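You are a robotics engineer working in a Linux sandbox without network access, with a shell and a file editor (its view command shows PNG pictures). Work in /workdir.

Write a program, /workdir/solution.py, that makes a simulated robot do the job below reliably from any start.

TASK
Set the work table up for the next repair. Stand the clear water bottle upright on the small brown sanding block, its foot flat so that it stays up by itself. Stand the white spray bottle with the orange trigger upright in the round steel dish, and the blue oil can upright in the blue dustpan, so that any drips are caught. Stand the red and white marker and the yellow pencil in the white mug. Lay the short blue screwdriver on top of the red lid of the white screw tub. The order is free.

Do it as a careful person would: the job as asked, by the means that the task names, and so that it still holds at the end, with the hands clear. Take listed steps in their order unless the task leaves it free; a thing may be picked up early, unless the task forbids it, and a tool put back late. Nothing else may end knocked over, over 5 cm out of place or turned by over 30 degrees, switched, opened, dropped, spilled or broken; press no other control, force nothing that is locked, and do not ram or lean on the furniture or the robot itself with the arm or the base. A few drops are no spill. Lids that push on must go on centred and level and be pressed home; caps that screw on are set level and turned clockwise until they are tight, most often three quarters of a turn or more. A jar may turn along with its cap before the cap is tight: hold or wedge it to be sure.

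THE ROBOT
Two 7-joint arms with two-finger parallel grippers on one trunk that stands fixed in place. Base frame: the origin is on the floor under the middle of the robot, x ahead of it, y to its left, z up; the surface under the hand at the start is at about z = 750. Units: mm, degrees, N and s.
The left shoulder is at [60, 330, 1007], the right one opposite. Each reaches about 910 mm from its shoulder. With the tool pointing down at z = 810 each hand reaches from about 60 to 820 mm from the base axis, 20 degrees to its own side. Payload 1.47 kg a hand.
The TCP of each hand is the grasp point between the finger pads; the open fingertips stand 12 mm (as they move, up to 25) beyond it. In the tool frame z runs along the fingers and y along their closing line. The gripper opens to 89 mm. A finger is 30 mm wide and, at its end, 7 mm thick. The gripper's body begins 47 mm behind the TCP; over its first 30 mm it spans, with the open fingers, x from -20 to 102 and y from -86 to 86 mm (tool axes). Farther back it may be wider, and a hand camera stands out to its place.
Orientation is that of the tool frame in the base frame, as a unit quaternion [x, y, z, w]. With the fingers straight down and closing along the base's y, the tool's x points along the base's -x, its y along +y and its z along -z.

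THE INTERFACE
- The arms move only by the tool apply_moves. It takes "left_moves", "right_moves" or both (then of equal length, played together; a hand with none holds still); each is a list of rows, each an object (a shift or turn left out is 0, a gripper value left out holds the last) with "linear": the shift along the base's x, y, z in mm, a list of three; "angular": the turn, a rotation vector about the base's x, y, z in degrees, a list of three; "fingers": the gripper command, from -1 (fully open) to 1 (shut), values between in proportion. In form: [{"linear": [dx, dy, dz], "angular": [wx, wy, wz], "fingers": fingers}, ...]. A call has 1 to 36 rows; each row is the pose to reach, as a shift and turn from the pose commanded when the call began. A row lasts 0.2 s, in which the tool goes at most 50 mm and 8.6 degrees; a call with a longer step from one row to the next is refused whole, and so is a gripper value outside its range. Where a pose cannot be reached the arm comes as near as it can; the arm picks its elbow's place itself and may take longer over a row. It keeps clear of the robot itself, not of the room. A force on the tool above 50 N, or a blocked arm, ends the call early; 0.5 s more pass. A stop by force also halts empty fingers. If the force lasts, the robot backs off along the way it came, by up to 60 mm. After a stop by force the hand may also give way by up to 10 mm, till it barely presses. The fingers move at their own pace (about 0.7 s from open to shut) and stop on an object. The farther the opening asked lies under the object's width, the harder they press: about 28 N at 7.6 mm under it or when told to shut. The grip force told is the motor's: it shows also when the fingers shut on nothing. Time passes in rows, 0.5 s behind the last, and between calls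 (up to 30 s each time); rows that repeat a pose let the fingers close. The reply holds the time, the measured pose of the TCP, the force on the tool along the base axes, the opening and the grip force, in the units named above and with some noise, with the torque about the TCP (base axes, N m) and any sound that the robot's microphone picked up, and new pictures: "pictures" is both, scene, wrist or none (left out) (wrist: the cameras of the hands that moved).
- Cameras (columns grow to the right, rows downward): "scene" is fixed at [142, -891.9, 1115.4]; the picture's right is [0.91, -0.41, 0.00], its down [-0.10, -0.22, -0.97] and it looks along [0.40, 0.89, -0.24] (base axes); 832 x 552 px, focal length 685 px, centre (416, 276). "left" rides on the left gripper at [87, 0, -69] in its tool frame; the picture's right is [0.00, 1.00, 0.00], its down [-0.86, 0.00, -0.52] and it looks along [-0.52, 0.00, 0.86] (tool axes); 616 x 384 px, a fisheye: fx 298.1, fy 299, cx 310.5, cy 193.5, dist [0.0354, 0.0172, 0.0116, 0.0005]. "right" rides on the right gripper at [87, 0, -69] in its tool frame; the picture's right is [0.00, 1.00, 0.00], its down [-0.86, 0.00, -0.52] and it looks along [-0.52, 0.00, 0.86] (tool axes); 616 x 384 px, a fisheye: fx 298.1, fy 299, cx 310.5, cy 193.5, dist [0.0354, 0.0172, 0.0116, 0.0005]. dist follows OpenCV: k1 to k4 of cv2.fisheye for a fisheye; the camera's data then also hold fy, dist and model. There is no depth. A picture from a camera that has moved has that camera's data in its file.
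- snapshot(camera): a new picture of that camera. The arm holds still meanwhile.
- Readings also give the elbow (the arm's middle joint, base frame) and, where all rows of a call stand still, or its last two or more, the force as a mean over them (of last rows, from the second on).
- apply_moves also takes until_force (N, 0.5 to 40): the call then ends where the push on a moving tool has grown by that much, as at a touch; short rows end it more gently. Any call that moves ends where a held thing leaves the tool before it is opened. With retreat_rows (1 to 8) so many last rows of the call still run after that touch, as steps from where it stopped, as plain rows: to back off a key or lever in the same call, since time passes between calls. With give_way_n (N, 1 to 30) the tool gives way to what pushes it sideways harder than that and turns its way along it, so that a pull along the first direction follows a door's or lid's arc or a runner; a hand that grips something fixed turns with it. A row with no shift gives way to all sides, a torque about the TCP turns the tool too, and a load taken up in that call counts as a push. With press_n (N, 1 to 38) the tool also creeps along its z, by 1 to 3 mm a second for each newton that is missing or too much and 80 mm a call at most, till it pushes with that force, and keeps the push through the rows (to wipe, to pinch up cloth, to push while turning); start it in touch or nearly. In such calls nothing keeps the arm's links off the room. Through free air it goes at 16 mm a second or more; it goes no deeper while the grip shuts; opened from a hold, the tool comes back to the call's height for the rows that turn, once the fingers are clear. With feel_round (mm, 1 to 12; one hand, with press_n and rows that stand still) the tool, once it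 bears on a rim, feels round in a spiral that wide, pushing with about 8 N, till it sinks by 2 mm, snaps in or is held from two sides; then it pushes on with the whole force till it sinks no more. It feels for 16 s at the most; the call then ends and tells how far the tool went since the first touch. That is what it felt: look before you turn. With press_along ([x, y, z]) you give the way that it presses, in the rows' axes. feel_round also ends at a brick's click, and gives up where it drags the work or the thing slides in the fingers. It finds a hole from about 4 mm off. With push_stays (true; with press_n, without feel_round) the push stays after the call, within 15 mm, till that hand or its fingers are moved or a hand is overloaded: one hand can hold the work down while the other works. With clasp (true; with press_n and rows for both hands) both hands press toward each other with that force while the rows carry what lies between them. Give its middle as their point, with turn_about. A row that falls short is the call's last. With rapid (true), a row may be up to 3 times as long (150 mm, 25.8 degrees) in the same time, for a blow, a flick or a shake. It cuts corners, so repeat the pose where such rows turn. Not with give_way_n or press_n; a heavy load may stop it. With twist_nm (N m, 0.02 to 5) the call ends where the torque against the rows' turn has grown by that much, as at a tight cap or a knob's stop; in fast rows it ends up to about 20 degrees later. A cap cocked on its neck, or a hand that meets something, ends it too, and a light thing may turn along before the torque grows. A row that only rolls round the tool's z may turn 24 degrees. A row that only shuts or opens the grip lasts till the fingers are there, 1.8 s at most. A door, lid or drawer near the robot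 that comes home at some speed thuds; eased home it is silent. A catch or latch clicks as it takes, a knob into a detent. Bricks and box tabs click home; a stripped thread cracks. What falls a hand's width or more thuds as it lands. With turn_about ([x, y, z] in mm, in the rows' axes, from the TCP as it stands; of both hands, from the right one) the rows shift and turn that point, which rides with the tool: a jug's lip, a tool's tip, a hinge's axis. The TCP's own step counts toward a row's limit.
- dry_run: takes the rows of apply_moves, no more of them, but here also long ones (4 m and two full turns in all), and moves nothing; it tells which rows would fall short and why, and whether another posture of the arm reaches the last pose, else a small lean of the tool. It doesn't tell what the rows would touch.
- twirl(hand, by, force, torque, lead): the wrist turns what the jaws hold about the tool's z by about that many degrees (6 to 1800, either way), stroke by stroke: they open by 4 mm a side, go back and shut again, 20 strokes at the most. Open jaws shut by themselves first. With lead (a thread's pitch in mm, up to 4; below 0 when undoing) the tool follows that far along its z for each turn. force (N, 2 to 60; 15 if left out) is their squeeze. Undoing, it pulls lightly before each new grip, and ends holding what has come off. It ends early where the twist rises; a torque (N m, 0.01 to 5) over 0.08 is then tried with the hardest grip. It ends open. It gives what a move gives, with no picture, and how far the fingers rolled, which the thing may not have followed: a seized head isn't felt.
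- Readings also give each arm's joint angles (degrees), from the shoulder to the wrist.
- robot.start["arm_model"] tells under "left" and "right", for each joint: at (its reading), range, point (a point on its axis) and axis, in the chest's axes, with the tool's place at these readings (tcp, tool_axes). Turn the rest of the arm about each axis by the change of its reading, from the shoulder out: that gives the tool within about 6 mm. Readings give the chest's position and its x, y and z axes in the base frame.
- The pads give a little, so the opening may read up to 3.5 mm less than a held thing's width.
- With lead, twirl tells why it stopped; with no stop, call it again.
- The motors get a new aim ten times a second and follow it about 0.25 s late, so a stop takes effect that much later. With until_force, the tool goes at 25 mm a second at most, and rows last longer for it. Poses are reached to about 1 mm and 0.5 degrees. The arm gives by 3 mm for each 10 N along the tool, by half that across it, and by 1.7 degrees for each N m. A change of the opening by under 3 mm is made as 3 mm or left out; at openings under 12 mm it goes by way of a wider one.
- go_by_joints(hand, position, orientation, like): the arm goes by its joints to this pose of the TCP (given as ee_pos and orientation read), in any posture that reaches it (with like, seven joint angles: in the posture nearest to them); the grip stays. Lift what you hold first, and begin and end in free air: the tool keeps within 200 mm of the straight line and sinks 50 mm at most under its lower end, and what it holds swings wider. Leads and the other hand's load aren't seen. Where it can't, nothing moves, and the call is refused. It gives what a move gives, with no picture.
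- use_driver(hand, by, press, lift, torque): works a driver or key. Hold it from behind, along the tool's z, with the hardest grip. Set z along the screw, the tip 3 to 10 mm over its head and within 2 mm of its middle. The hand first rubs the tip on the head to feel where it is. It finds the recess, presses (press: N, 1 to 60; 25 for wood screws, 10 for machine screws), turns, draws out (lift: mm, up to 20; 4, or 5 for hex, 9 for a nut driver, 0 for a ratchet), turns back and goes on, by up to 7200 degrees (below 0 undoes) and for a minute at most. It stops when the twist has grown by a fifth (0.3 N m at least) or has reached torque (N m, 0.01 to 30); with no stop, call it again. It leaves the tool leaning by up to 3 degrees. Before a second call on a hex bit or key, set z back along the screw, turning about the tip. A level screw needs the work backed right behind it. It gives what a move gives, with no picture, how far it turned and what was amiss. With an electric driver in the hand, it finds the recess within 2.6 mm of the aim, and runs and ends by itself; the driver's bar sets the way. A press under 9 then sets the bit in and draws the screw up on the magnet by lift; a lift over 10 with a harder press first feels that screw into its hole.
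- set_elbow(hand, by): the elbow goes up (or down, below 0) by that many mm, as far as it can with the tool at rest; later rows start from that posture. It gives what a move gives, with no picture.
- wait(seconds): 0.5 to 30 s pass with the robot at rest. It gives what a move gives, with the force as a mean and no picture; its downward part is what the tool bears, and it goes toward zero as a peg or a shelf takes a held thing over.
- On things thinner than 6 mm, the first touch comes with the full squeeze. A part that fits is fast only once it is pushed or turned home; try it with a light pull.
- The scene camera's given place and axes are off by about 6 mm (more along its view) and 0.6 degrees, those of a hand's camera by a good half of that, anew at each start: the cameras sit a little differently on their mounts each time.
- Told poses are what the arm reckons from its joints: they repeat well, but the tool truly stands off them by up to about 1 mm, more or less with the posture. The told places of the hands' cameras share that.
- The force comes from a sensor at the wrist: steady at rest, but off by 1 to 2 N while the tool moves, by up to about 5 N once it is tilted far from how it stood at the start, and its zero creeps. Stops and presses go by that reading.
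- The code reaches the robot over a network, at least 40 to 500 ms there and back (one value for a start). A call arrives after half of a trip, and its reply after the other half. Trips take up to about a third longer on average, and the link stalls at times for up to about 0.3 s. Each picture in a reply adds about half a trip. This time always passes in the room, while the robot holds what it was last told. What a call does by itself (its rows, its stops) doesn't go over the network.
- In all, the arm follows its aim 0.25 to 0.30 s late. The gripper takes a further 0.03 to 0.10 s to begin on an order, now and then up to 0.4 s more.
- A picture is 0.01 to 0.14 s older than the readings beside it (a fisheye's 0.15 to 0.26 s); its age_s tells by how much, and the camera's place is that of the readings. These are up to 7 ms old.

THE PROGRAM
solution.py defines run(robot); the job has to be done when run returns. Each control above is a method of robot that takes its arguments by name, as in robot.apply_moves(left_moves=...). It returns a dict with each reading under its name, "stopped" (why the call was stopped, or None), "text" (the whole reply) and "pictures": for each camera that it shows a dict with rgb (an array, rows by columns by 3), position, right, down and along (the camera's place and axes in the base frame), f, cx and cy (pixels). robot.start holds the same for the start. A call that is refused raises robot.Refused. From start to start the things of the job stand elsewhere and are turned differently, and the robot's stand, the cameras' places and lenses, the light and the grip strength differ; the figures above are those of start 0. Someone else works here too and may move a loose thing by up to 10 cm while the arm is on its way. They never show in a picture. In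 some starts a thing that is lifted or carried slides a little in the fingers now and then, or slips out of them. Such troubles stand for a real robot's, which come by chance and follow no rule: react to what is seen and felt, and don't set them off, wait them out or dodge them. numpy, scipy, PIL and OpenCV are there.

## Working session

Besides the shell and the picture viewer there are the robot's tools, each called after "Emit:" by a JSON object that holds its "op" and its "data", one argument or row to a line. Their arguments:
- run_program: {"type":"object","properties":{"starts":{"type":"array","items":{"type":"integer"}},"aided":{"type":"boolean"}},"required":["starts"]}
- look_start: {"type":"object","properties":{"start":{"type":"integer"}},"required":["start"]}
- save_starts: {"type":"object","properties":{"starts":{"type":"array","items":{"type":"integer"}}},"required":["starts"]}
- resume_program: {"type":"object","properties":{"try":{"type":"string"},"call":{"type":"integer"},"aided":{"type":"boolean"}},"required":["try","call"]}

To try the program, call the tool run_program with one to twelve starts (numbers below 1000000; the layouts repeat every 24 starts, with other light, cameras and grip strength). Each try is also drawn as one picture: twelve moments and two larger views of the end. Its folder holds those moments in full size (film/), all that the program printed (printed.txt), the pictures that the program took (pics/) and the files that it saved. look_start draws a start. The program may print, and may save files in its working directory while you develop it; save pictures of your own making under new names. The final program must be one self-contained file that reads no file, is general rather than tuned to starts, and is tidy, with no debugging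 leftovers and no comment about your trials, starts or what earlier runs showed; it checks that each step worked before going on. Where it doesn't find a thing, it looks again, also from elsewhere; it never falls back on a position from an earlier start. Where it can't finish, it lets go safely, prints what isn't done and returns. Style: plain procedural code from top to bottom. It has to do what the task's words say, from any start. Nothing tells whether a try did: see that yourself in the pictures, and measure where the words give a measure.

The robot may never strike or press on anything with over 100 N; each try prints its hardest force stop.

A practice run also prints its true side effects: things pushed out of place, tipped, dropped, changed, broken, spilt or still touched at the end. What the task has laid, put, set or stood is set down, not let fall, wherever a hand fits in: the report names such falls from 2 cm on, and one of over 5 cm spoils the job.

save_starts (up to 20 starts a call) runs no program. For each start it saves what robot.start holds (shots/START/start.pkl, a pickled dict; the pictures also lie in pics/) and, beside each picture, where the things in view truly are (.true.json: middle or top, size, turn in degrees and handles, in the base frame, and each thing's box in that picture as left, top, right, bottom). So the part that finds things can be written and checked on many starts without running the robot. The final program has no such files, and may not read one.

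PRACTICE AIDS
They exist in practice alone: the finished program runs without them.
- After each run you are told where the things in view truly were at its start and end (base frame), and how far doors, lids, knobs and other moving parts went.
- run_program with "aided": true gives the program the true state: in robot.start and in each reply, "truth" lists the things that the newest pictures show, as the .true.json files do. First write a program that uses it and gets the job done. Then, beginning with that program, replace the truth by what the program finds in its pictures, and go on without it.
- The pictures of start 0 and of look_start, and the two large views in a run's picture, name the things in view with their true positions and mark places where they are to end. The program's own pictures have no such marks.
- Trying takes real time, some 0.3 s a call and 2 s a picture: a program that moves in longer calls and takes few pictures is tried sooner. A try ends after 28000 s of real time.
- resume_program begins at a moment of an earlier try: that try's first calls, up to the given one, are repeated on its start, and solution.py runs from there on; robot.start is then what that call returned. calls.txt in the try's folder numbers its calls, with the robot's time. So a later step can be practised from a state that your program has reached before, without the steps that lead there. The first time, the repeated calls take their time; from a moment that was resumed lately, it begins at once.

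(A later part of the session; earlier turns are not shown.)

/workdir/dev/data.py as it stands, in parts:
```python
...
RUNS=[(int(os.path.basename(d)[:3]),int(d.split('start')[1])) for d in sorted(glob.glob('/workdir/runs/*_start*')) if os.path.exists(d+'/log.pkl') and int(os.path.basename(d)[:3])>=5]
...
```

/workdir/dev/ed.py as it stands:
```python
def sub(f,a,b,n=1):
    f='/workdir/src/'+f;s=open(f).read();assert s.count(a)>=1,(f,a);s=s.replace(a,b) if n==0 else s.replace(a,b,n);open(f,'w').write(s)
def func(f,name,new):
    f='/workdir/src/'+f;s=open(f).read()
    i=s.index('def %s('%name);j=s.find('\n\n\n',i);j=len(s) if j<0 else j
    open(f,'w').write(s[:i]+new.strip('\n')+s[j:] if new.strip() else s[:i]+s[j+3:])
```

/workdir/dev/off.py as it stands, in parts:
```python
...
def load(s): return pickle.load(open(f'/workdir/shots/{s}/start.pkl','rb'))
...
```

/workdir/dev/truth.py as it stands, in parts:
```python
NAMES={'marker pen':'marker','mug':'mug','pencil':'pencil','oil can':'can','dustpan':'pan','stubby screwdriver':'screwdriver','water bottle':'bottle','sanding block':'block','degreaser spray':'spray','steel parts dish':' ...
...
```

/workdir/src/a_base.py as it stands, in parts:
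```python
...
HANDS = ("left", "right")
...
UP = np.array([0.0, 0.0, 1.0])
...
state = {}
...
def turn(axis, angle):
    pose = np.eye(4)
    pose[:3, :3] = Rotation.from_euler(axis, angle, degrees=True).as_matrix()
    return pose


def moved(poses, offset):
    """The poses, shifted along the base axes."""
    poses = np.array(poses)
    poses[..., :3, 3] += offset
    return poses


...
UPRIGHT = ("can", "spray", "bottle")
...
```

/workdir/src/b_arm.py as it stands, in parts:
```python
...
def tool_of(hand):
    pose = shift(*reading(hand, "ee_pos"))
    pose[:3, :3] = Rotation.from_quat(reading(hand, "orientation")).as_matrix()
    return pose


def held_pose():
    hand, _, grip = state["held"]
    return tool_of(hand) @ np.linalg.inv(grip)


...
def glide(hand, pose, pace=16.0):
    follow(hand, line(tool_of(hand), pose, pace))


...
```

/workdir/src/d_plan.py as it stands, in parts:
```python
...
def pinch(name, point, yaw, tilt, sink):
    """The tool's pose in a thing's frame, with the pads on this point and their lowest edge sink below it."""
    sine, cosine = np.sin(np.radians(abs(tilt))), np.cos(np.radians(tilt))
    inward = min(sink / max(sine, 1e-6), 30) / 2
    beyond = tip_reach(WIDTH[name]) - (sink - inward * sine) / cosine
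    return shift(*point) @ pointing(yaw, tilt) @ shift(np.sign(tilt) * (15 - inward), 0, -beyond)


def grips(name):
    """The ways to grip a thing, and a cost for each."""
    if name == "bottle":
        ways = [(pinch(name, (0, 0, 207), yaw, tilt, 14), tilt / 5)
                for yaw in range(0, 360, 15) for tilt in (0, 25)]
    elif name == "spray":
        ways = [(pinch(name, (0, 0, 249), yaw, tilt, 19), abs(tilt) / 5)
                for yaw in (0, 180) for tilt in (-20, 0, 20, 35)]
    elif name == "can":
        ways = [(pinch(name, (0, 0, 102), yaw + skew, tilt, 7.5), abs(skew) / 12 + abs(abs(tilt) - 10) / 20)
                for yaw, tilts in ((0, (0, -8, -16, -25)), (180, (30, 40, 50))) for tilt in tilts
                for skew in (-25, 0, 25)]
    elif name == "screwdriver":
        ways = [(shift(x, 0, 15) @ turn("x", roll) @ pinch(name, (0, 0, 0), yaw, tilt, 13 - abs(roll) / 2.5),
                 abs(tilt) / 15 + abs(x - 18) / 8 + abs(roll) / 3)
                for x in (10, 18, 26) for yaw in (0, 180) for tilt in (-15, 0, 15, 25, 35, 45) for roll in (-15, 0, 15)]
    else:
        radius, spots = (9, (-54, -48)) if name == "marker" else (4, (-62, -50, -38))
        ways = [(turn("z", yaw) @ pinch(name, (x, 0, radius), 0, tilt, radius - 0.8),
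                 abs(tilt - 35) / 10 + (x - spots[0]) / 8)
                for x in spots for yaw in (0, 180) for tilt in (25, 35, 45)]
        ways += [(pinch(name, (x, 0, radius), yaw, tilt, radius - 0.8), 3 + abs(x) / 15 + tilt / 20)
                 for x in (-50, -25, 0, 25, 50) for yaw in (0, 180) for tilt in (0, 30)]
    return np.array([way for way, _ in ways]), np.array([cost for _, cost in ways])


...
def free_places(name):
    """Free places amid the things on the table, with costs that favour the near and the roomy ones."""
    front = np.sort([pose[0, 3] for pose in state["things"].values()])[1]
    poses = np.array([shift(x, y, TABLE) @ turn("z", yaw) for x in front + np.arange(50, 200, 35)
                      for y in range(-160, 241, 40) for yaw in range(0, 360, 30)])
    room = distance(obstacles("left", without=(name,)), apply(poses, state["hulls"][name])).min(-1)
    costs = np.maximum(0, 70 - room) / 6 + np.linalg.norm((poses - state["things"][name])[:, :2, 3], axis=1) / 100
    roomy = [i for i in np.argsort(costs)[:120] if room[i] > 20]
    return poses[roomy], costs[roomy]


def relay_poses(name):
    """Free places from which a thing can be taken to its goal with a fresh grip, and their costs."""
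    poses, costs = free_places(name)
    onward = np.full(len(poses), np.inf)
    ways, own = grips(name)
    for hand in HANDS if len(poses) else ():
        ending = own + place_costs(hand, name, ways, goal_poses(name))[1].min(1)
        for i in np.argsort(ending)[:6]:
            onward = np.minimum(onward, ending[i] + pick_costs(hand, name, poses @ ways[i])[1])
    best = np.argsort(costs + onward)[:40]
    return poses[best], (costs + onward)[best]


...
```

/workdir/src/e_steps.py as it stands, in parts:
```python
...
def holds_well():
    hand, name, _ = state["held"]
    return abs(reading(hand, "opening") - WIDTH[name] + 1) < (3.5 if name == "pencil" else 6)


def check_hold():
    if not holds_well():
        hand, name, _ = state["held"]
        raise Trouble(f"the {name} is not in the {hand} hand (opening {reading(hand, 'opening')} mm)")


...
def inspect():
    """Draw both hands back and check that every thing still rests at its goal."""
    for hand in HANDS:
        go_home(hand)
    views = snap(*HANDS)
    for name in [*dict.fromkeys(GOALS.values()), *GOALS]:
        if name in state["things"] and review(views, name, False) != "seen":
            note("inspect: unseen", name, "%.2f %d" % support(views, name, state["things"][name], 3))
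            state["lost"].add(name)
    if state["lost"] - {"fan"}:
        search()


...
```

View /workdir/dev/o.png

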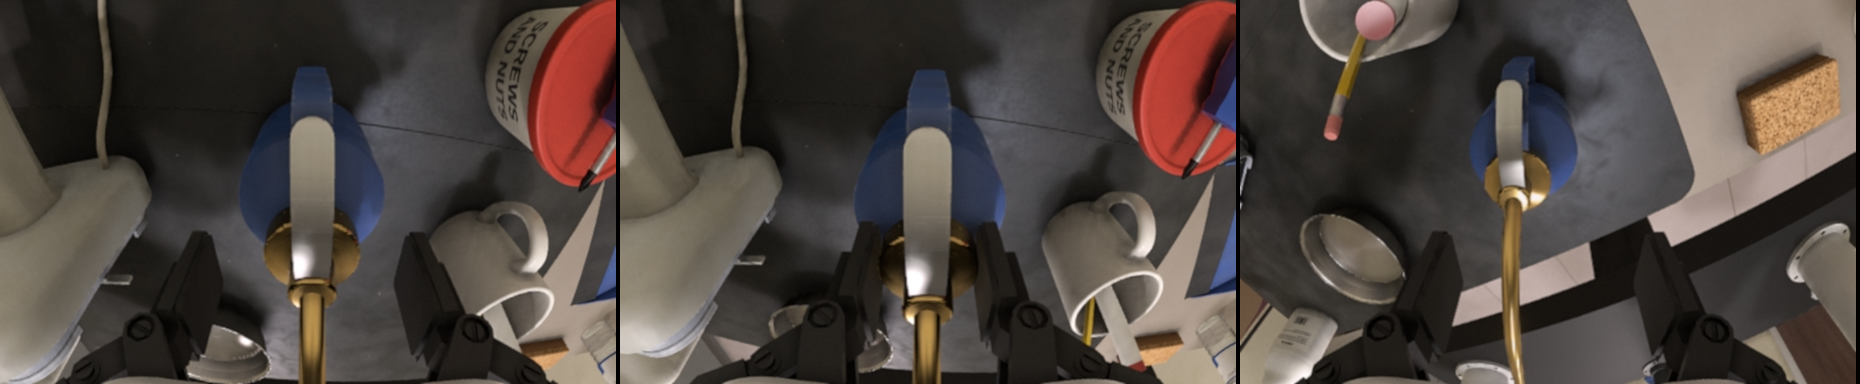

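```bash
cd /workdir/dev; cat > t1.py <<'E'
from data import *
out=[]
for r,s in RUNS:
    st,L=pickle.load(open(glob.glob(f'/workdir/runs/{r:03d}_start{s}')[0]+'/log.pkl','rb'))
    for i,e in enumerate(L[:-2]):
        if i and L[i-1]['held'] and not e['held'] and L[i-1]['held'][1] in UPRIGHT and e['call']=='apply_moves':
            h,n,g=L[i-1]['held']
            def tr(k):
                for x in L[k::-1]:
                    t=[t for t in x.get('truth',[]) if NAMES.get(t['name'])==n]
                    if t: return np.array(t[0]['centre'])
            j=i-1
            while h+'_ft_force' not in L[j]: j-=1
            k=j-1
            while h+'_ft_force' not in L[k]: k-=1
            if L[j][h+'_opening']<5: continue
            d=tr(i)-tr(i-1);d2=tr(i+1)-tr(i)
            out.append((n,np.linalg.norm(d),np.linalg.norm(d2),r,s,L[j][h+'_ft_force'][2],L[k][h+'_ft_force'][2],L[j][h+'_opening'],*Rotation.from_matrix(g[:3,:3]@turn('x',180)[:3,:3]).as_euler('ZYX',degrees=True)[:2]))
for n in UPRIGHT:
    o=sorted([x for x in out if x[0]==n],key=lambda x:-x[1]-x[2]);print(n,len(o),'fz',np.percentile([x[5] for x in o],[10,50,90]))
    for x in o[:7]: print('  %s d %.0f %.0f run %d/%d fz %.1f (carry %.1f) open %.1f yaw %.0f tilt %.0f'%x)
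    if n=='can': print([(round(x[8]),round(x[9]),x[5]) for x in o[7:]])
E
python t1.py
```

```text
can 67 fz [-2.4 -1.6  0.2]
  can d 18 0 run 10/115 fz -2.3 (carry -3.5) open 40.0 yaw 0 tilt 0
  can d 15 0 run 7/18 fz -2.8 (carry -2.1) open 74.7 yaw 0 tilt 0
  can d 4 0 run 10/117 fz -2.8 (carry -3.8) open 39.6 yaw 180 tilt -50
  can d 2 0 run 9/104 fz -2.0 (carry -3.4) open 40.0 yaw -0 tilt 8
  can d 1 0 run 9/105 fz -2.4 (carry -3.7) open 39.9 yaw 180 tilt -40
  can d 1 0 run 9/107 fz -2.5 (carry -3.4) open 40.0 yaw 0 tilt 0
  can d 1 0 run 9/110 fz -2.4 (carry -4.4) open 40.0 yaw 0 tilt 25
[(25, 16, -2.1), (180, -50, -2.3), (0, 25, -1.3), (0, 16, -1.8), (0, 0, -2.3), (180, -30, -1.6), (25, 25, -1.6), (0, 16, -1.8), (0, 25, -2.1), (0, 8, -3.0), (0, 8, -2.3), (0, 8, -2.2), (25, 16, -1.6), (0, 25, -1.8), (180, -30, 0.0), (0, 8, 0.2), (-156, -40, -0.1), (-25, 25, 0.1), (155, -50, -1.0), (155, -30, -1.0), (-25, 8, -0.6), (-155, -40, 0.9), (0, 0, 0.4), (0, 8, 0.5), (0, 16, 0.1), (0, 0, 0.0), (0, 8, 0.0), (0, 25, -0.1), (0, 8, -0.2), (0, 0, 0.1), (0, 8, 0.6), (0, 25, 0.0), (25, 25, 0.2), (0, 0, 0.2), (0, 8, -0.5), (0, 8, -0.5), (0, 8, 0.4), (0, 8, 0.0), (0, 0, 0.0), (0, 0, -0.3), (0, 7, -0.2), (0, 8, 0.3), (0, 8, -0.2), (180, -40, -0.4), (-155, -40, -0.9), (0, 8, -2.6), (0, 16, -1.7), (0, 8, -2.2), (0, 8, -2.1), (0, 8, -1.8), (0, 8, -2.0), (0, 0, -2.1), (0, 25, -2.7), (0, 0, -2.7), (0, 8, -1.9), (0, 8, -2.2), (0, 8, -1.7), (0, 0, -1.6), (0, 0, -1.8), (25, 25, -2.1)]
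spray 46 fz [-6.  -5.3  0.2]
  spray d 4 0 run 10/116 fz -5.1 (carry -7.7) open 24.2 yaw 180 tilt 0
  spray d 3 0 run 9/111 fz -5.4 (carry -7.9) open 24.0 yaw -0 tilt 2
  spray d 3 0 run 10/118 fz -4.4 (carry -2.0) open 24.1 yaw 180 tilt -1
  spray d 2 0 run 8/22 fz -4.9 (carry -7.3) open 24.0 yaw 0 tilt 0
  spray d 2 0 run 9/107 fz -5.6 (carry -7.5) open 24.1 yaw 0 tilt 0
  spray d 2 0 run 9/110 fz -5.9 (carry -8.4) open 23.9 yaw 180 tilt 0
  spray d 2 0 run 10/127 fz -5.5 (carry -7.9) open 24.0 yaw 0 tilt 0
bottle 45 fz [-2.7 -2.1  0.3]
  bottle d 2 0 run 8/22 fz -1.9 (carry -3.7) open 31.2 yaw -75 tilt 0
  bottle d 2 0 run 8/26 fz -2.6 (carry -4.6) open 31.2 yaw 90 tilt 0
  bottle d 2 0 run 9/108 fz -2.5 (carry -4.0) open 30.8 yaw 30 tilt 0
  bottle d 2 0 run 10/117 fz -2.6 (carry -4.3) open 30.8 yaw 0 tilt 0
  bottle d 2 0 run 10/127 fz -2.8 (carry -4.5) open 31.2 yaw -90 tilt 0
  bottle d 1 0 run 8/20 fz -2.1 (carry -4.2) open 31.2 yaw 120 tilt 0
  bottle d 1 0 run 9/100 fz -2.8 (carry -4.6) open 31.3 yaw -120 tilt 0
```

```bash
cd /workdir/dev; python - <<'E'
from ed import *
D='d_plan.py';E_='e_steps.py'
sub(D,'''        ways = [(pinch(name, (0, 0, 102), yaw + skew, tilt, 7.5), abs(skew) / 12 + abs(abs(tilt) - 10) / 20)
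''','''        ways = [(pinch(name, (0, 0, 102), yaw + skew, tilt, 7.5 if tilt else 5),
                 abs(skew) / 12 + (abs(tilt) / 25 if tilt else 2))
''')
sub(D,'''    roomy = [i for i in np.argsort(costs)[:120] if room[i] > 20]
    return poses[roomy], costs[roomy]''','''    costs[room < 20] = np.inf
    best = np.argsort(costs)[:120]
    return poses[best], costs[best]''')
sub(D,'for hand in HANDS if len(poses) else ():','for hand in HANDS:')
sub(E_,'''    hand, name, _ = state["held"]
    state["things"][name], state["held"] = held_pose(), None
''','''    hand, name, _ = state["held"]
    state["things"][name], state["held"] = held_pose(), None
''')
sub(E_,'''    check_hold()
    return touched
''','''    if touched and name in UPRIGHT:
        # A little further down, the surface takes the whole weight.
        glide(hand, moved(tool_of(hand), -1.5 * UP))
    check_hold()
    return touched
''')
E
python tplan.py 0 6 16 18; python build.py log
```

```text
6 scr l7 h74/103|mar r8 h107/132|pen r17 h74/155|can RELAY l7 h29/30 e34|can r3 h48/84 e-33|spr l1 h54/66|bot r1 h46/59 (16s)
16 scr r4 h100/120|mar r9 h67/132|pen r15 h85/156|can RELAY l6 h29/30|can r1 h49/84|spr l1 h51/65|bot r1 h46/59 (11s)
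18 scr r10 h71/103|mar l8 h76/130 e-40|pen r18 h92/156|can RELAY l6 h29/30|can r2 h45/65|spr l1 h59/66|bot r1 h46/59 (10s)
log 1437 lines
```

Emit:
{"op": "run_program", "data": {
  "starts": [119,120,121,122,123,124,125,126,128,129],
  "aided": true
}}

```text
start 119: the program ran to its end; ended at 539 s after 229 calls; force stops 0; side effects: none; picture: runs/011_start119/film.png
truly, at the start (base frame, mm): marker pen middle [454.0, -201.0, 759.0], turned 57.0 degrees; mug middle [441.0, -56.0, 797.0], turned 104.0 degrees; pencil middle [330.0, -82.0, 754.0], turned -106.0 degrees; oil can middle [654.0, 131.0, 843.0], turned -178.0 degrees; dustpan middle [660.0, -212.0, 782.0], turned -90.0 degrees; stubby screwdriver middle [424.0, 119.0, 765.0], turned 164.0 degrees; lid middle [760.0, -10.0, 816.0], turned -90.0 degrees; water bottle middle [400.0, -410.0, 856.0], turned -90.0 degrees; sanding block middle [360.0, -270.0, 765.0], turned -90.0 degrees; degreaser spray middle [404.0, 466.0, 885.0], turned 11.0 degrees; steel parts dish middle [440.0, 244.0, 771.0], turned 5.0 degrees; lid middle [400.0, -410.0, 960.0], turned -90.0 degrees; degreaser spray trigger middle [368.0, 460.0, 975.0], turned to -0.0 degrees (shut 0.0, open 20.0)
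truly, at the end (base frame, mm): marker pen middle [432.0, -62.0, 822.0], turned 137.0 degrees; mug middle [441.0, -56.0, 797.0], turned 104.0 degrees; pencil middle [456.0, -57.0, 829.0], turned 69.0 degrees; oil can middle [684.0, -274.0, 847.0], turned 145.0 degrees; dustpan middle [660.0, -212.0, 782.0], turned -90.0 degrees; stubby screwdriver middle [762.0, -14.0, 836.0], turned 94.0 degrees; lid middle [760.0, -10.0, 816.0], turned -90.0 degrees; water bottle middle [360.0, -272.0, 886.0], turned -73.0 degrees; sanding block middle [360.0, -270.0, 765.0], turned -90.0 degrees; degreaser spray middle [439.0, 247.0, 899.0], turned -17.0 degrees; steel parts dish middle [440.0, 244.0, 771.0], turned 5.0 degrees; lid middle [360.0, -272.0, 990.0], turned -73.0 degrees; degreaser spray trigger middle [404.0, 258.0, 989.0], turned to -0.0 degrees (shut 0.0, open 20.0); base plate middle [606.0, 353.0, 839.0], turned 5.0 degrees; desk fan middle [697.0, 369.0, 841.0], turned 5.0 degrees
truly, parts that move: degreaser spray trigger turns from 0 (shut) to 20 (open) degrees: -0 at the start, -0 to -0 on the way, -0 at the end; tilt joint turns from 0 (shut) to 45 (open) degrees: 13.6 at the start, 13.6 to 13.6 on the way, 13.6 at the end; speed dial turns from 0 (shut) to 120 (open) degrees: 0 at the start, 0 to 0 on the way, 0 at the end
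[31 54s] survey (['can 4/0', 'spray 4/-0'], '')
[31 54s] plan screwdriver right 12
[57 136s] relay marker left 13
[83 197s] plan marker right 9
[112 271s] update marker 0.04>0.66 51.0 30
[112 271s] plan pencil left 21
[135 330s] touch pencil True [ 0.7 -0.4  6.6]
[141 340s] update pencil 0.32>1.40 47.0 69
[141 340s] plan can right 2
[171 420s] plan spray left 1
[199 482s] plan bottle right 1
Done: all six things were seen in their places.
real 1075 s, cpu 158, in calls 701

start 120: the program ran to its end; ended at 573 s after 268 calls; force stops 0; side effects: none; picture: runs/011_start120/film.png
truly, at the start (base frame, mm): marker pen middle [482.0, -269.0, 759.0], turned 73.0 degrees; mug middle [618.0, 0.0, 797.0], turned 0.0 degrees; pencil middle [426.0, -97.0, 754.0], turned 136.0 degrees; oil can middle [630.0, 130.0, 843.0], turned 0.0 degrees; dustpan middle [660.0, -212.0, 782.0], turned -90.0 degrees; stubby screwdriver middle [464.0, 75.0, 765.0], turned -43.0 degrees; lid middle [760.0, -10.0, 816.0], turned -90.0 degrees; water bottle middle [400.0, -410.0, 856.0], turned -90.0 degrees; sanding block middle [360.0, -270.0, 765.0], turned -90.0 degrees; degreaser spray middle [456.0, 404.0, 885.0], turned 130.0 degrees; steel parts dish middle [367.0, 225.0, 771.0], turned -4.0 degrees; lid middle [400.0, -410.0, 960.0], turned -90.0 degrees; degreaser spray trigger middle [479.0, 376.0, 975.0], turned to -0.0 degrees (shut 0.0, open 20.0); screw middle [593.0, 411.0, 900.0], turned 5.0 degrees
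truly, at the end (base frame, mm): marker pen middle [586.0, -9.0, 822.0], turned 33.0 degrees; mug middle [618.0, 0.0, 797.0], turned 0.0 degrees; pencil middle [610.0, -18.0, 829.0], turned -81.0 degrees; oil can middle [651.0, -234.0, 846.0], turned -72.0 degrees; dustpan middle [660.0, -212.0, 782.0], turned -90.0 degrees; stubby screwdriver middle [754.0, -8.0, 834.0], turned -14.0 degrees; lid middle [761.0, -10.0, 816.0], turned -90.0 degrees; water bottle middle [360.0, -269.0, 886.0], turned -61.0 degrees; sanding block middle [360.0, -270.0, 765.0], turned -90.0 degrees; degreaser spray middle [368.0, 227.0, 899.0], turned 92.0 degrees; steel parts dish middle [367.0, 225.0, 771.0], turned -4.0 degrees; lid middle [360.0, -269.0, 990.0], turned -61.0 degrees; degreaser spray trigger middle [370.0, 190.0, 989.0], turned to -0.0 degrees (shut 0.0, open 20.0); base plate middle [606.0, 353.0, 839.0], turned 5.0 degrees; desk fan middle [697.0, 369.0, 841.0], turned 5.0 degrees
truly, parts that move: degreaser spray trigger turns from 0 (shut) to 20 (open) degrees: -0 at the start, -0 to -0 on the way, -0 at the end; speed dial turns from 0 (shut) to 120 (open) degrees: 0 at the start, 0 to 0 on the way, 0 at the end; tilt joint turns from 0 (shut) to 45 (open) degrees: 13.6 at the start, 13.6 to 13.6 on the way, 13.6 at the end
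[30 42s] survey ([], '')
[30 42s] plan screwdriver right 4
[57 115s] relay marker right 16
[79 161s] plan marker left 8
[93 196s] STOPPED stopped in row 7 (left hand): the held thing left the tool; the commanded pose is now the measured one
Trouble: the left arm stopped: stopped in row 7 (left hand): the held thing left the tool; the commanded pose is now the measured one.
[97 202s] update marker 0.34>0.81 111.0 36
[97 202s] plan marker left 8
[123 271s] update marker 0.18>0.58 43.0 42
[123 271s] plan pencil right 10
[146 328s] touch pencil True [-0.   0.4  5.8]
[152 337s] update pencil 0.04>1.34 64.0 183
[152 337s] relay can left 5
[179 400s] plan can right 2
[210 468s] plan spray left 1
[238 522s] plan bottle right 1
[247 537s] update marker 0.33>0.64 43.0 21
Done: all six things were seen in their places.
real 1196 s, cpu 201, in calls 764

start 121: the program ran to its end; ended at 434 s after 209 calls; force stops 0; side effects: none; picture: runs/011_start121/film.png
truly, at the start (base frame, mm): marker pen middle [411.0, -108.0, 759.0], turned -158.0 degrees; mug middle [668.0, 50.0, 797.0], turned 0.0 degrees; pencil middle [507.0, 45.0, 754.0], turned 136.0 degrees; oil can middle [726.0, 215.0, 843.0], turned 157.0 degrees; dustpan middle [697.0, -273.0, 782.0], turned 12.0 degrees; stubby screwdriver middle [489.0, 177.0, 765.0], turned -165.0 degrees; lid middle [810.0, 40.0, 816.0], turned -90.0 degrees; water bottle middle [450.0, -360.0, 856.0], turned -90.0 degrees; sanding block middle [410.0, -220.0, 765.0], turned -90.0 degrees; degreaser spray middle [541.0, 599.0, 885.0], turned -176.0 degrees; steel parts dish middle [510.0, 447.0, 771.0], turned 155.0 degrees; lid middle [450.0, -360.0, 960.0], turned -90.0 degrees; base plate middle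 [656.0, 403.0, 839.0], turned 5.0 degrees; degreaser spray trigger middle [577.0, 602.0, 975.0], turned to -0.0 degrees (shut 0.0, open 20.0); desk fan middle [747.0, 419.0, 841.0], turned 5.0 degrees
truly, at the end (base frame, mm): marker pen middle [639.0, 35.0, 823.0], turned 58.0 degrees; mug middle [668.0, 50.0, 797.0], turned 0.0 degrees; pencil middle [645.0, 71.0, 830.0], turned 135.0 degrees; oil can middle [742.0, -289.0, 847.0], turned 84.0 degrees; dustpan middle [697.0, -273.0, 782.0], turned 12.0 degrees; stubby screwdriver middle [818.0, 41.0, 836.0], turned -178.0 degrees; lid middle [810.0, 40.0, 816.0], turned -90.0 degrees; water bottle middle [409.0, -219.0, 886.0], turned -71.0 degrees; sanding block middle [410.0, -220.0, 765.0], turned -90.0 degrees; degreaser spray middle [512.0, 446.0, 899.0], turned 160.0 degrees; steel parts dish middle [510.0, 447.0, 771.0], turned 155.0 degrees; lid middle [409.0, -219.0, 990.0], turned -71.0 degrees; degreaser spray trigger middle [546.0, 434.0, 989.0], turned to -0.0 degrees (shut 0.0, open 20.0); base plate middle [656.0, 403.0, 839.0], turned 5.0 degrees
truly, parts that move: degreaser spray trigger turns from 0 (shut) to 20 (open) degrees: -0 at the start, -0 to -0 on the way, -0 at the end; tilt joint turns from 0 (shut) to 45 (open) degrees: 13.6 at the start, 13.6 to 13.6 on the way, 13.6 at the end; speed dial turns from 0 (shut) to 120 (open) degrees: 0 at the start, 0 to 0 on the way, 0 at the end; fan head turns from -40 (shut) to 40 (open) degrees: 30.7 at the start, 30.7 to 30.7 on the way, 30.7 at the end
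[29 42s] survey ([], '')
[29 42s] plan screwdriver right 5
[55 116s] plan marker left 7
[74 155s] carried marker 28 elbow -33.9
[85 175s] update marker 0.19>0.65 29.0 32
[85 175s] plan pencil left 23
[104 222s] carried pencil 63 elbow 69.1
[109 235s] touch pencil True [-0.1  0.1  5.3]
[115 243s] update pencil 0.00>1.18 54.0 48
[115 243s] plan can right 12
[146 315s] plan spray left 1
[176 377s] plan bottle right 0
Done: all six things were seen in their places.
real 967 s, cpu 136, in calls 606

start 122: the program ran to its end; ended at 399 s after 200 calls; force stops 0; side effects: none; picture: runs/011_start122/film.png
truly, at the start (base frame, mm): marker pen middle [430.0, -11.0, 759.0], turned -7.0 degrees; mug middle [668.0, 50.0, 797.0], turned 0.0 degrees; pencil middle [439.0, 59.0, 754.0], turned -21.0 degrees; oil can middle [591.0, 196.0, 843.0], turned -89.0 degrees; dustpan middle [674.0, -267.0, 782.0], turned 79.0 degrees; stubby screwdriver middle [467.0, 150.0, 765.0], turned 0.0 degrees; lid middle [810.0, 40.0, 816.0], turned -90.0 degrees; water bottle middle [450.0, -360.0, 856.0], turned -90.0 degrees; sanding block middle [410.0, -220.0, 765.0], turned -90.0 degrees; degreaser spray middle [415.0, 520.0, 885.0], turned -55.0 degrees; steel parts dish middle [433.0, 269.0, 771.0], turned -14.0 degrees; lid middle [450.0, -360.0, 960.0], turned -90.0 degrees; degreaser spray trigger middle [394.0, 550.0, 975.0], turned to -0.0 degrees (shut 0.0, open 20.0)
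truly, at the end (base frame, mm): marker pen middle [645.0, 32.0, 822.0], turned 78.0 degrees; mug middle [668.0, 50.0, 797.0], turned 0.0 degrees; pencil middle [633.0, 59.0, 828.0], turned -13.0 degrees; oil can middle [697.0, -195.0, 847.0], turned -118.0 degrees; dustpan middle [674.0, -267.0, 782.0], turned 79.0 degrees; stubby screwdriver middle [805.0, 46.0, 836.0], turned -39.0 degrees; lid middle [810.0, 40.0, 816.0], turned -90.0 degrees; water bottle middle [409.0, -223.0, 886.0], turned -70.0 degrees; sanding block middle [410.0, -220.0, 765.0], turned -90.0 degrees; degreaser spray middle [434.0, 268.0, 899.0], turned -86.0 degrees; steel parts dish middle [433.0, 269.0, 771.0], turned -14.0 degrees; degreaser spray trigger middle [432.0, 305.0, 989.0], turned to -0.0 degrees (shut 0.0, open 20.0); lid middle [409.0, -223.0, 990.0], turned -70.0 degrees; base plate middle [656.0, 403.0, 839.0], turned 5.0 degrees
truly, parts that move: degreaser spray trigger turns from 0 (shut) to 20 (open) degrees: -0 at the start, -0 to -0 on the way, -0 at the end; tilt joint turns from 0 (shut) to 45 (open) degrees: 13.6 at the start, 13.6 to 13.6 on the way, 13.6 at the end; speed dial turns from 0 (shut) to 120 (open) degrees: 0 at the start, 0 to 0 on the way, 0 at the end
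[29 38s] survey ([], '')
[29 38s] plan screwdriver left 13
[55 109s] plan marker right 10
[84 168s] update marker 0.14>0.71 76.0 34
[84 168s] plan pencil right 14
[106 219s] touch pencil True [ 0.3  0.7 -4.8]
[112 228s] update pencil 0.00>0.72 38.0 41
[112 228s] plan can right 6
[140 288s] plan spray left 1
[162 336s] touch spray True [2.2 0.8 3.7]
[169 346s] plan bottle right 0
Done: all six things were seen in their places.
real 884 s, cpu 139, in calls 542

start 123: the program ran to its end; ended at 403 s after 196 calls; force stops 0; side effects: none; picture: runs/011_start123/film.png
truly, at the start (base frame, mm): marker pen middle [451.0, -181.0, 759.0], turned 69.0 degrees; mug middle [618.0, 50.0, 797.0], turned 0.0 degrees; pencil middle [359.0, 54.0, 754.0], turned -152.0 degrees; oil can middle [689.0, 185.0, 843.0], turned 165.0 degrees; dustpan middle [660.0, -162.0, 782.0], turned -90.0 degrees; stubby screwdriver middle [375.0, 163.0, 765.0], turned 45.0 degrees; lid middle [760.0, 40.0, 816.0], turned -90.0 degrees; water bottle middle [400.0, -360.0, 856.0], turned -90.0 degrees; sanding block middle [360.0, -220.0, 765.0], turned -90.0 degrees; degreaser spray middle [335.0, 578.0, 885.0], turned 82.0 degrees; steel parts dish middle [400.0, 300.0, 771.0], turned -90.0 degrees; lid middle [400.0, -360.0, 960.0], turned -90.0 degrees; degreaser spray trigger middle [329.0, 542.0, 975.0], turned to -0.0 degrees (shut 0.0, open 20.0); base plate middle [606.0, 403.0, 839.0], turned 5.0 degrees
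truly, at the end (base frame, mm): marker pen middle [586.0, 40.0, 823.0], turned -129.0 degrees; mug middle [618.0, 50.0, 797.0], turned 0.0 degrees; pencil middle [598.0, 69.0, 828.0], turned 103.0 degrees; oil can middle [651.0, -236.0, 847.0], turned 72.0 degrees; dustpan middle [660.0, -162.0, 782.0], turned -90.0 degrees; stubby screwdriver middle [754.0, 36.0, 836.0], turned 19.0 degrees; lid middle [761.0, 39.0, 816.0], turned -90.0 degrees; water bottle middle [360.0, -219.0, 886.0], turned -58.0 degrees; sanding block middle [360.0, -220.0, 765.0], turned -90.0 degrees; degreaser spray middle [401.0, 300.0, 899.0], turned 37.0 degrees; steel parts dish middle [400.0, 300.0, 771.0], turned -90.0 degrees; degreaser spray trigger middle [372.0, 278.0, 989.0], turned to -0.0 degrees (shut 0.0, open 20.0); lid middle [360.0, -219.0, 990.0], turned -58.0 degrees; base plate middle [606.0, 403.0, 839.0], turned 5.0 degrees; desk fan middle [697.0, 419.0, 841.0], turned 5.0 degrees
truly, parts that move: degreaser spray trigger turns from 0 (shut) to 20 (open) degrees: -0 at the start, -0 to -0 on the way, -0 at the end; speed dial turns from 0 (shut) to 120 (open) degrees: 0 at the start, 0 to 0 on the way, 0 at the end; tilt joint turns from 0 (shut) to 45 (open) degrees: 13.6 at the start, 13.6 to 13.6 on the way, 13.6 at the end
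[29 39s] survey ([], '')
[29 39s] plan screwdriver left 6
[55 112s] plan marker left 17
[70 145s] carried marker 28 elbow -33.8
[81 165s] update marker 0.44>0.74 34.0 27
[81 165s] plan pencil left 19
[102 212s] touch pencil True [0.5 0.  5.7]
[104 212s] update marker 0.19>0.71 50.0 12
[108 226s] update pencil 0.29>1.13 51.0 183
[108 226s] plan can right 5
[138 291s] plan spray left 1
[166 352s] plan bottle right 1
Done: all six things were seen in their places.
real 914 s, cpu 143, in calls 555

start 124: the program ran to its end; ended at 445 s after 214 calls; force stops 0; side effects: none; picture: runs/011_start124/film.png
truly, at the start (base frame, mm): marker pen middle [298.0, 60.0, 759.0], turned 170.0 degrees; mug middle [568.0, 100.0, 797.0], turned 0.0 degrees; pencil middle [455.0, 202.0, 754.0], turned -90.0 degrees; oil can middle [628.0, 273.0, 843.0], turned 4.0 degrees; dustpan middle [610.0, -112.0, 782.0], turned -90.0 degrees; stubby screwdriver middle [365.0, 183.0, 765.0], turned -170.0 degrees; lid middle [710.0, 90.0, 816.0], turned -90.0 degrees; water bottle middle [350.0, -310.0, 856.0], turned -90.0 degrees; sanding block middle [310.0, -170.0, 765.0], turned -90.0 degrees; degreaser spray middle [466.0, 622.0, 885.0], turned -110.0 degrees; steel parts dish middle [336.0, 311.0, 771.0], turned 10.0 degrees; lid middle [350.0, -310.0, 960.0], turned -90.0 degrees; base plate middle [556.0, 453.0, 839.0], turned 5.0 degrees; degreaser spray trigger middle [479.0, 657.0, 975.0], turned to -0.0 degrees (shut 0.0, open 20.0); desk fan middle [647.0, 469.0, 841.0], turned 5.0 degrees
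truly, at the end (base frame, mm): marker pen middle [534.0, 107.0, 822.0], turned 159.0 degrees; mug middle [568.0, 100.0, 797.0], turned 0.0 degrees; pencil middle [539.0, 81.0, 829.0], turned 29.0 degrees; oil can middle [601.0, -187.0, 847.0], turned 72.0 degrees; dustpan middle [610.0, -112.0, 782.0], turned -90.0 degrees; stubby screwdriver middle [719.0, 90.0, 836.0], turned 179.0 degrees; lid middle [710.0, 90.0, 816.0], turned -90.0 degrees; water bottle middle [311.0, -172.0, 886.0], turned -69.0 degrees; sanding block middle [310.0, -170.0, 765.0], turned -90.0 degrees; degreaser spray middle [339.0, 313.0, 899.0], turned -145.0 degrees; steel parts dish middle [336.0, 311.0, 771.0], turned 10.0 degrees; degreaser spray trigger middle [369.0, 334.0, 989.0], turned to -0.0 degrees (shut 0.0, open 20.0); lid middle [311.0, -172.0, 990.0], turned -69.0 degrees; base plate middle [556.0, 453.0, 839.0], turned 5.0 degrees; desk fan middle [647.0, 469.0, 841.0], turned 5.0 degrees
truly, parts that move: degreaser spray trigger turns from 0 (shut) to 20 (open) degrees: -0 at the start, -0 to -0 on the way, -0 at the end; speed dial turns from 0 (shut) to 120 (open) degrees: 0 at the start, 0 to 0 on the way, 0 at the end; tilt joint turns from 0 (shut) to 45 (open) degrees: 13.6 at the start, 13.6 to 13.6 on the way, 13.6 at the end; fan head turns from -40 (shut) to 40 (open) degrees: 30.7 at the start, 30.7 to 30.7 on the way, 30.7 at the end
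[29 43s] survey ([], '')
[29 43s] plan screwdriver right 9
[55 118s] plan marker right 8
[63 132s]   ~moved marker pen [298.  60. 759.] -> [335.  11. 759.] tilt 18 yaw 179.0
[65 136s] update marker 0.01>0.78 144.0 71
Trouble: the marker has been moved.
[66 140s] plan marker right 9
[94 200s] update marker 0.26>0.66 59.0 36
[94 200s] plan pencil left 22
[117 253s] touch pencil True [ 0.6 -0.  -4.9]
[128 269s] update pencil 0.21>1.07 49.0 173
[128 269s] plan can left 5
[157 334s] plan spray left 2
[184 393s] plan bottle right 1
Done: all six things were seen in their places.
real 920 s, cpu 136, in calls 593

start 125: the program ran to its end; ended at 467 s after 228 calls; force stops 0; side effects: none; picture: runs/011_start125/film.png
truly, at the start (base frame, mm): marker pen middle [487.0, -185.0, 759.0], turned -88.0 degrees; mug middle [596.0, -64.0, 797.0], turned -114.0 degrees; pencil middle [438.0, 57.0, 754.0], turned 78.0 degrees; oil can middle [637.0, 184.0, 843.0], turned -7.0 degrees; dustpan middle [674.0, -344.0, 782.0], turned 101.0 degrees; stubby screwdriver middle [377.0, 76.0, 765.0], turned 96.0 degrees; lid middle [760.0, -10.0, 816.0], turned -90.0 degrees; water bottle middle [400.0, -410.0, 856.0], turned -90.0 degrees; sanding block middle [360.0, -270.0, 765.0], turned -90.0 degrees; degreaser spray middle [394.0, 443.0, 885.0], turned -111.0 degrees; steel parts dish middle [400.0, 267.0, 771.0], turned -179.0 degrees; lid middle [400.0, -410.0, 960.0], turned -90.0 degrees; base plate middle [606.0, 353.0, 839.0], turned 5.0 degrees; screw middle [593.0, 411.0, 900.0], turned 5.0 degrees; degreaser spray trigger middle [407.0, 478.0, 975.0], turned to -0.0 degrees (shut 0.0, open 20.0); desk fan middle [697.0, 369.0, 841.0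], turned 5.0 degrees
truly, at the end (base frame, mm): marker pen middle [606.0, -66.0, 823.0], turned 102.0 degrees; mug middle [596.0, -64.0, 797.0], turned -114.0 degrees; pencil middle [588.0, -35.0, 828.0], turned -18.0 degrees; oil can middle [653.0, -272.0, 847.0], turned -64.0 degrees; dustpan middle [674.0, -344.0, 782.0], turned 101.0 degrees; stubby screwdriver middle [768.0, -9.0, 834.0], turned -165.0 degrees; lid middle [760.0, -10.0, 816.0], turned -90.0 degrees; water bottle middle [357.0, -268.0, 886.0], turned -67.0 degrees; sanding block middle [360.0, -270.0, 765.0], turned -90.0 degrees; degreaser spray middle [399.0, 264.0, 899.0], turned -145.0 degrees; steel parts dish middle [400.0, 267.0, 771.0], turned -179.0 degrees; lid middle [357.0, -268.0, 990.0], turned -67.0 degrees; degreaser spray trigger middle [429.0, 285.0, 989.0], turned to -0.0 degrees (shut 0.0, open 20.0); base plate middle [606.0, 353.0, 839.0], turned 5.0 degrees; desk fan middle [697.0, 369.0, 841.0], turned 5.0 degrees
truly, parts that move: degreaser spray trigger turns from 0 (shut) to 20 (open) degrees: -0 at the start, -0 to -0 on the way, -0 at the end; tilt joint turns from 0 (shut) to 45 (open) degrees: 13.6 at the start, 13.6 to 13.6 on the way, 13.6 at the end; speed dial turns from 0 (shut) to 120 (open) degrees: 0 at the start, 0 to 0 on the way, 0 at the end; fan head turns from -40 (shut) to 40 (open) degrees: 30.7 at the start, 30.7 to 30.7 on the way, 30.7 at the end
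[29 42s] survey ([], '')
[29 42s] plan screwdriver right 5
[52 109s]   ~moved stubby screwdriver [766.  -9. 839.] -> [768.  -9. 834.] tilt 5 yaw -165.0
[55 115s] plan marker right 10
[81 167s] update marker 0.30>0.70 69.0 30
[81 167s] plan pencil right 14
[102 216s] touch pencil True [ 0.5  0.4 -4. ]
[108 223s] update pencil 0.00>0.89 39.0 176
[108 223s] relay can left 4
[135 280s] plan can right 1
[159 344s] touch can True [0.3 0.2 6.3]
[166 355s] update can 0.55>0.70 145.0 11
[166 355s] plan spray left 0
[195 413s] plan bottle right 1
Done: all six things were seen in their places.
real 1060 s, cpu 164, in calls 664

start 126: the program ran to its end; ended at 550 s after 272 calls; force stops 0; side effects: none; picture: runs/011_start126/film.png
truly, at the start (base frame, mm): marker pen middle [512.0, -80.0, 759.0], turned 83.0 degrees; mug middle [642.0, -64.0, 797.0], turned -45.0 degrees; pencil middle [450.0, 35.0, 754.0], turned 175.0 degrees; oil can middle [671.0, 155.0, 843.0], turned 30.0 degrees; dustpan middle [687.0, -300.0, 782.0], turned -5.0 degrees; stubby screwdriver middle [404.0, -31.0, 765.0], turned -148.0 degrees; lid middle [810.0, -10.0, 816.0], turned -90.0 degrees; water bottle middle [450.0, -410.0, 856.0], turned -90.0 degrees; sanding block middle [410.0, -270.0, 765.0], turned -90.0 degrees; degreaser spray middle [532.0, 385.0, 885.0], turned -22.0 degrees; steel parts dish middle [455.0, 198.0, 771.0], turned -174.0 degrees; lid middle [450.0, -410.0, 960.0], turned -90.0 degrees; degreaser spray trigger middle [498.0, 398.0, 975.0], turned to -0.0 degrees (shut 0.0, open 20.0)
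truly, at the end (base frame, mm): marker pen middle [626.0, -69.0, 822.0], turned 83.0 degrees; mug middle [642.0, -64.0, 797.0], turned -45.0 degrees; pencil middle [615.0, -34.0, 830.0], turned 160.0 degrees; oil can middle [763.0, -316.0, 847.0], turned 158.0 degrees; dustpan middle [687.0, -300.0, 782.0], turned -5.0 degrees; stubby screwdriver middle [817.0, -11.0, 836.0], turned 164.0 degrees; lid middle [810.0, -10.0, 816.0], turned -90.0 degrees; water bottle middle [410.0, -269.0, 886.0], turned -66.0 degrees; sanding block middle [410.0, -270.0, 765.0], turned -90.0 degrees; degreaser spray middle [455.0, 200.0, 899.0], turned -37.0 degrees; steel parts dish middle [455.0, 198.0, 771.0], turned -174.0 degrees; lid middle [410.0, -269.0, 990.0], turned -66.0 degrees; degreaser spray trigger middle [426.0, 222.0, 989.0], turned to -0.0 degrees (shut 0.0, open 20.0); base plate middle [656.0, 353.0, 839.0], turned 5.0 degrees
truly, parts that move: degreaser spray trigger turns from 0 (shut) to 20 (open) degrees: -0 at the start, -0 to -0 on the way, -0 at the end; tilt joint turns from 0 (shut) to 45 (open) degrees: 13.6 at the start, 13.6 to 13.6 on the way, 13.6 at the end; speed dial turns from 0 (shut) to 120 (open) degrees: 0 at the start, 0 to 0 on the way, 0 at the end
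[30 39s] survey ([], '')
[30 39s] plan screwdriver left 7
[56 112s] plan marker right 8
[86 174s] update marker 0.20>0.73 70.0 32
[86 174s] plan pencil right 11
[110 228s] touch pencil True [0.4 0.8 6.9]
[116 237s] update pencil 0.00>1.00 47.0 47
[116 237s] relay can left 7
[135 293s] carried can 46 elbow 32.2
[143 305s] plan can right 3
[167 371s] touch can True [ 0.  -0.2  8.2]
[174 382s] plan spray left 1
[190 414s] slide spray 19 0.76 [ -1.   0. -19.]
Trouble: the spray slid in the fingers.
[195 422s] plan spray left 1
[208 444s] slide spray 27 0.73 [  1.   2. -26.]
Trouble: the spray slid in the fingers.
[213 452s] plan bottle right 1
[241 495s] plan spray left 1
Done: all six things were seen in their places.
real 1112 s, cpu 180, in calls 731

start 128: the program ran to its end; ended at 523 s after 250 calls; force stops 0; side effects: none; picture: runs/011_start128/film.png
truly, at the start (base frame, mm): marker pen middle [443.0, -132.0, 759.0], turned -8.0 degrees; mug middle [643.0, 95.0, 797.0], turned 88.0 degrees; pencil middle [366.0, 11.0, 754.0], turned 169.0 degrees; oil can middle [650.0, 213.0, 843.0], turned -3.0 degrees; dustpan middle [660.0, -162.0, 782.0], turned -90.0 degrees; stubby screwdriver middle [340.0, 98.0, 765.0], turned -174.0 degrees; lid middle [760.0, 40.0, 816.0], turned -90.0 degrees; water bottle middle [400.0, -360.0, 856.0], turned -90.0 degrees; sanding block middle [360.0, -220.0, 765.0], turned -90.0 degrees; degreaser spray middle [426.0, 558.0, 885.0], turned 129.0 degrees; steel parts dish middle [420.0, 286.0, 771.0], turned 177.0 degrees; lid middle [400.0, -360.0, 960.0], turned -90.0 degrees; degreaser spray trigger middle [449.0, 529.0, 975.0], turned to -0.0 degrees (shut 0.0, open 20.0); base plate middle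 [606.0, 403.0, 839.0], turned 5.0 degrees
truly, at the end (base frame, mm): marker pen middle [627.0, 67.0, 822.0], turned 34.0 degrees; mug middle [643.0, 95.0, 797.0], turned 88.0 degrees; pencil middle [652.0, 59.0, 829.0], turned -80.0 degrees; oil can middle [652.0, -185.0, 846.0], turned -72.0 degrees; dustpan middle [660.0, -162.0, 782.0], turned -90.0 degrees; stubby screwdriver middle [769.0, 39.0, 836.0], turned 177.0 degrees; lid middle [760.0, 40.0, 816.0], turned -90.0 degrees; water bottle middle [361.0, -220.0, 886.0], turned -61.0 degrees; sanding block middle [360.0, -220.0, 765.0], turned -90.0 degrees; degreaser spray middle [419.0, 283.0, 899.0], turned 87.0 degrees; steel parts dish middle [420.0, 286.0, 771.0], turned 177.0 degrees; degreaser spray trigger middle [418.0, 247.0, 989.0], turned to -0.0 degrees (shut 0.0, open 20.0); lid middle [361.0, -220.0, 990.0], turned -61.0 degrees; base plate middle [606.0, 403.0, 839.0], turned 5.0 degrees; desk fan middle [697.0, 419.0, 841.0], turned 5.0 degrees
truly, parts that move: degreaser spray trigger turns from 0 (shut) to 20 (open) degrees: -0 at the start, -0 to -0 on the way, -0 at the end; speed dial turns from 0 (shut) to 120 (open) degrees: 0 at the start, 0 to 0 on the way, 0 at the end; tilt joint turns from 0 (shut) to 45 (open) degrees: 13.6 at the start, 13.6 to 13.6 on the way, 13.6 at the end
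[29 42s] survey ([], '')
[29 42s] plan screwdriver right 5
[56 117s] plan marker left 16
[86 179s] update marker 0.18>0.53 51.0 34
[86 179s] plan pencil right 15
[110 233s] touch pencil True [ 1.1 -0.2  6.1]
[116 241s] update pencil 0.00>1.34 59.0 184
[116 241s] relay can left 5
[143 303s] plan can right 1
[172 377s] plan spray left 1
[187 410s] slide spray 21 0.72 [ -6.   1. -19.]
[189 414s]   ~moved degreaser spray [422. 558. 885.] -> [419. 556. 885.] tilt 0 yaw 129.0
Trouble: the spray slid in the fingers.
[192 418s] plan spray left 1
[211 458s] touch spray True [ 0.2 -1.1  9. ]
[218 467s] plan bottle right 1
Done: all six things were seen in their places.
real 1112 s, cpu 166, in calls 731

start 129: the program ran to its end; ended at 430 s after 224 calls; force stops 0; side effects: none; picture: runs/011_start129/film.png
truly, at the start (base frame, mm): marker pen middle [400.0, -46.0, 759.0], turned 25.0 degrees; mug middle [668.0, 50.0, 797.0], turned 0.0 degrees; pencil middle [552.0, 101.0, 754.0], turned -77.0 degrees; oil can middle [710.0, 194.0, 843.0], turned -173.0 degrees; dustpan middle [710.0, -162.0, 782.0], turned -90.0 degrees; stubby screwdriver middle [384.0, 111.0, 765.0], turned -54.0 degrees; lid middle [810.0, 40.0, 816.0], turned -90.0 degrees; water bottle middle [450.0, -360.0, 856.0], turned -90.0 degrees; sanding block middle [410.0, -220.0, 765.0], turned -90.0 degrees; degreaser spray middle [522.0, 521.0, 885.0], turned 114.0 degrees; steel parts dish middle [425.0, 321.0, 771.0], turned -61.0 degrees; lid middle [450.0, -360.0, 960.0], turned -90.0 degrees; degreaser spray trigger middle [537.0, 487.0, 975.0], turned to -0.0 degrees (shut 0.0, open 20.0)
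truly, at the end (base frame, mm): marker pen middle [638.0, 37.0, 822.0], turned -109.0 degrees; mug middle [668.0, 50.0, 797.0], turned 0.0 degrees; pencil middle [643.0, 66.0, 828.0], turned -58.0 degrees; oil can middle [718.0, -235.0, 847.0], turned 108.0 degrees; dustpan middle [710.0, -162.0, 782.0], turned -90.0 degrees; stubby screwdriver middle [820.0, 39.0, 836.0], turned -178.0 degrees; lid middle [810.0, 40.0, 816.0], turned -90.0 degrees; water bottle middle [411.0, -221.0, 886.0], turned -59.0 degrees; sanding block middle [410.0, -220.0, 765.0], turned -90.0 degrees; degreaser spray middle [425.0, 320.0, 899.0], turned 92.0 degrees; steel parts dish middle [425.0, 321.0, 771.0], turned -61.0 degrees; degreaser spray trigger middle [426.0, 284.0, 989.0], turned to -0.0 degrees (shut 0.0, open 20.0); lid middle [411.0, -221.0, 990.0], turned -59.0 degrees; base plate middle [656.0, 403.0, 839.0], turned 5.0 degrees
truly, parts that move: degreaser spray trigger turns from 0 (shut) to 20 (open) degrees: -0 at the start, -0 to -0 on the way, -0 at the end; tilt joint turns from 0 (shut) to 45 (open) degrees: 13.6 at the start, 13.6 to 13.6 on the way, 13.6 at the end; speed dial turns from 0 (shut) to 120 (open) degrees: 0 at the start, 0 to 0 on the way, 0 at the end
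[29 37s] survey ([], '')
[29 37s] relay screwdriver right 3
[51 101s] plan screwdriver left 5
[79 148s] plan marker left 8
[106 198s] update marker 0.44>0.66 35.0 25
[106 198s] plan pencil left 21
[128 251s] touch pencil True [ 0.  -0.2 -3.7]
[134 259s] update pencil 0.11>1.01 41.0 174
[134 259s] plan can right 5
[164 327s] plan spray left 1
[194 383s] plan bottle right 1
Done: all six things were seen in their places.
real 973 s, cpu 150, in calls 618
```

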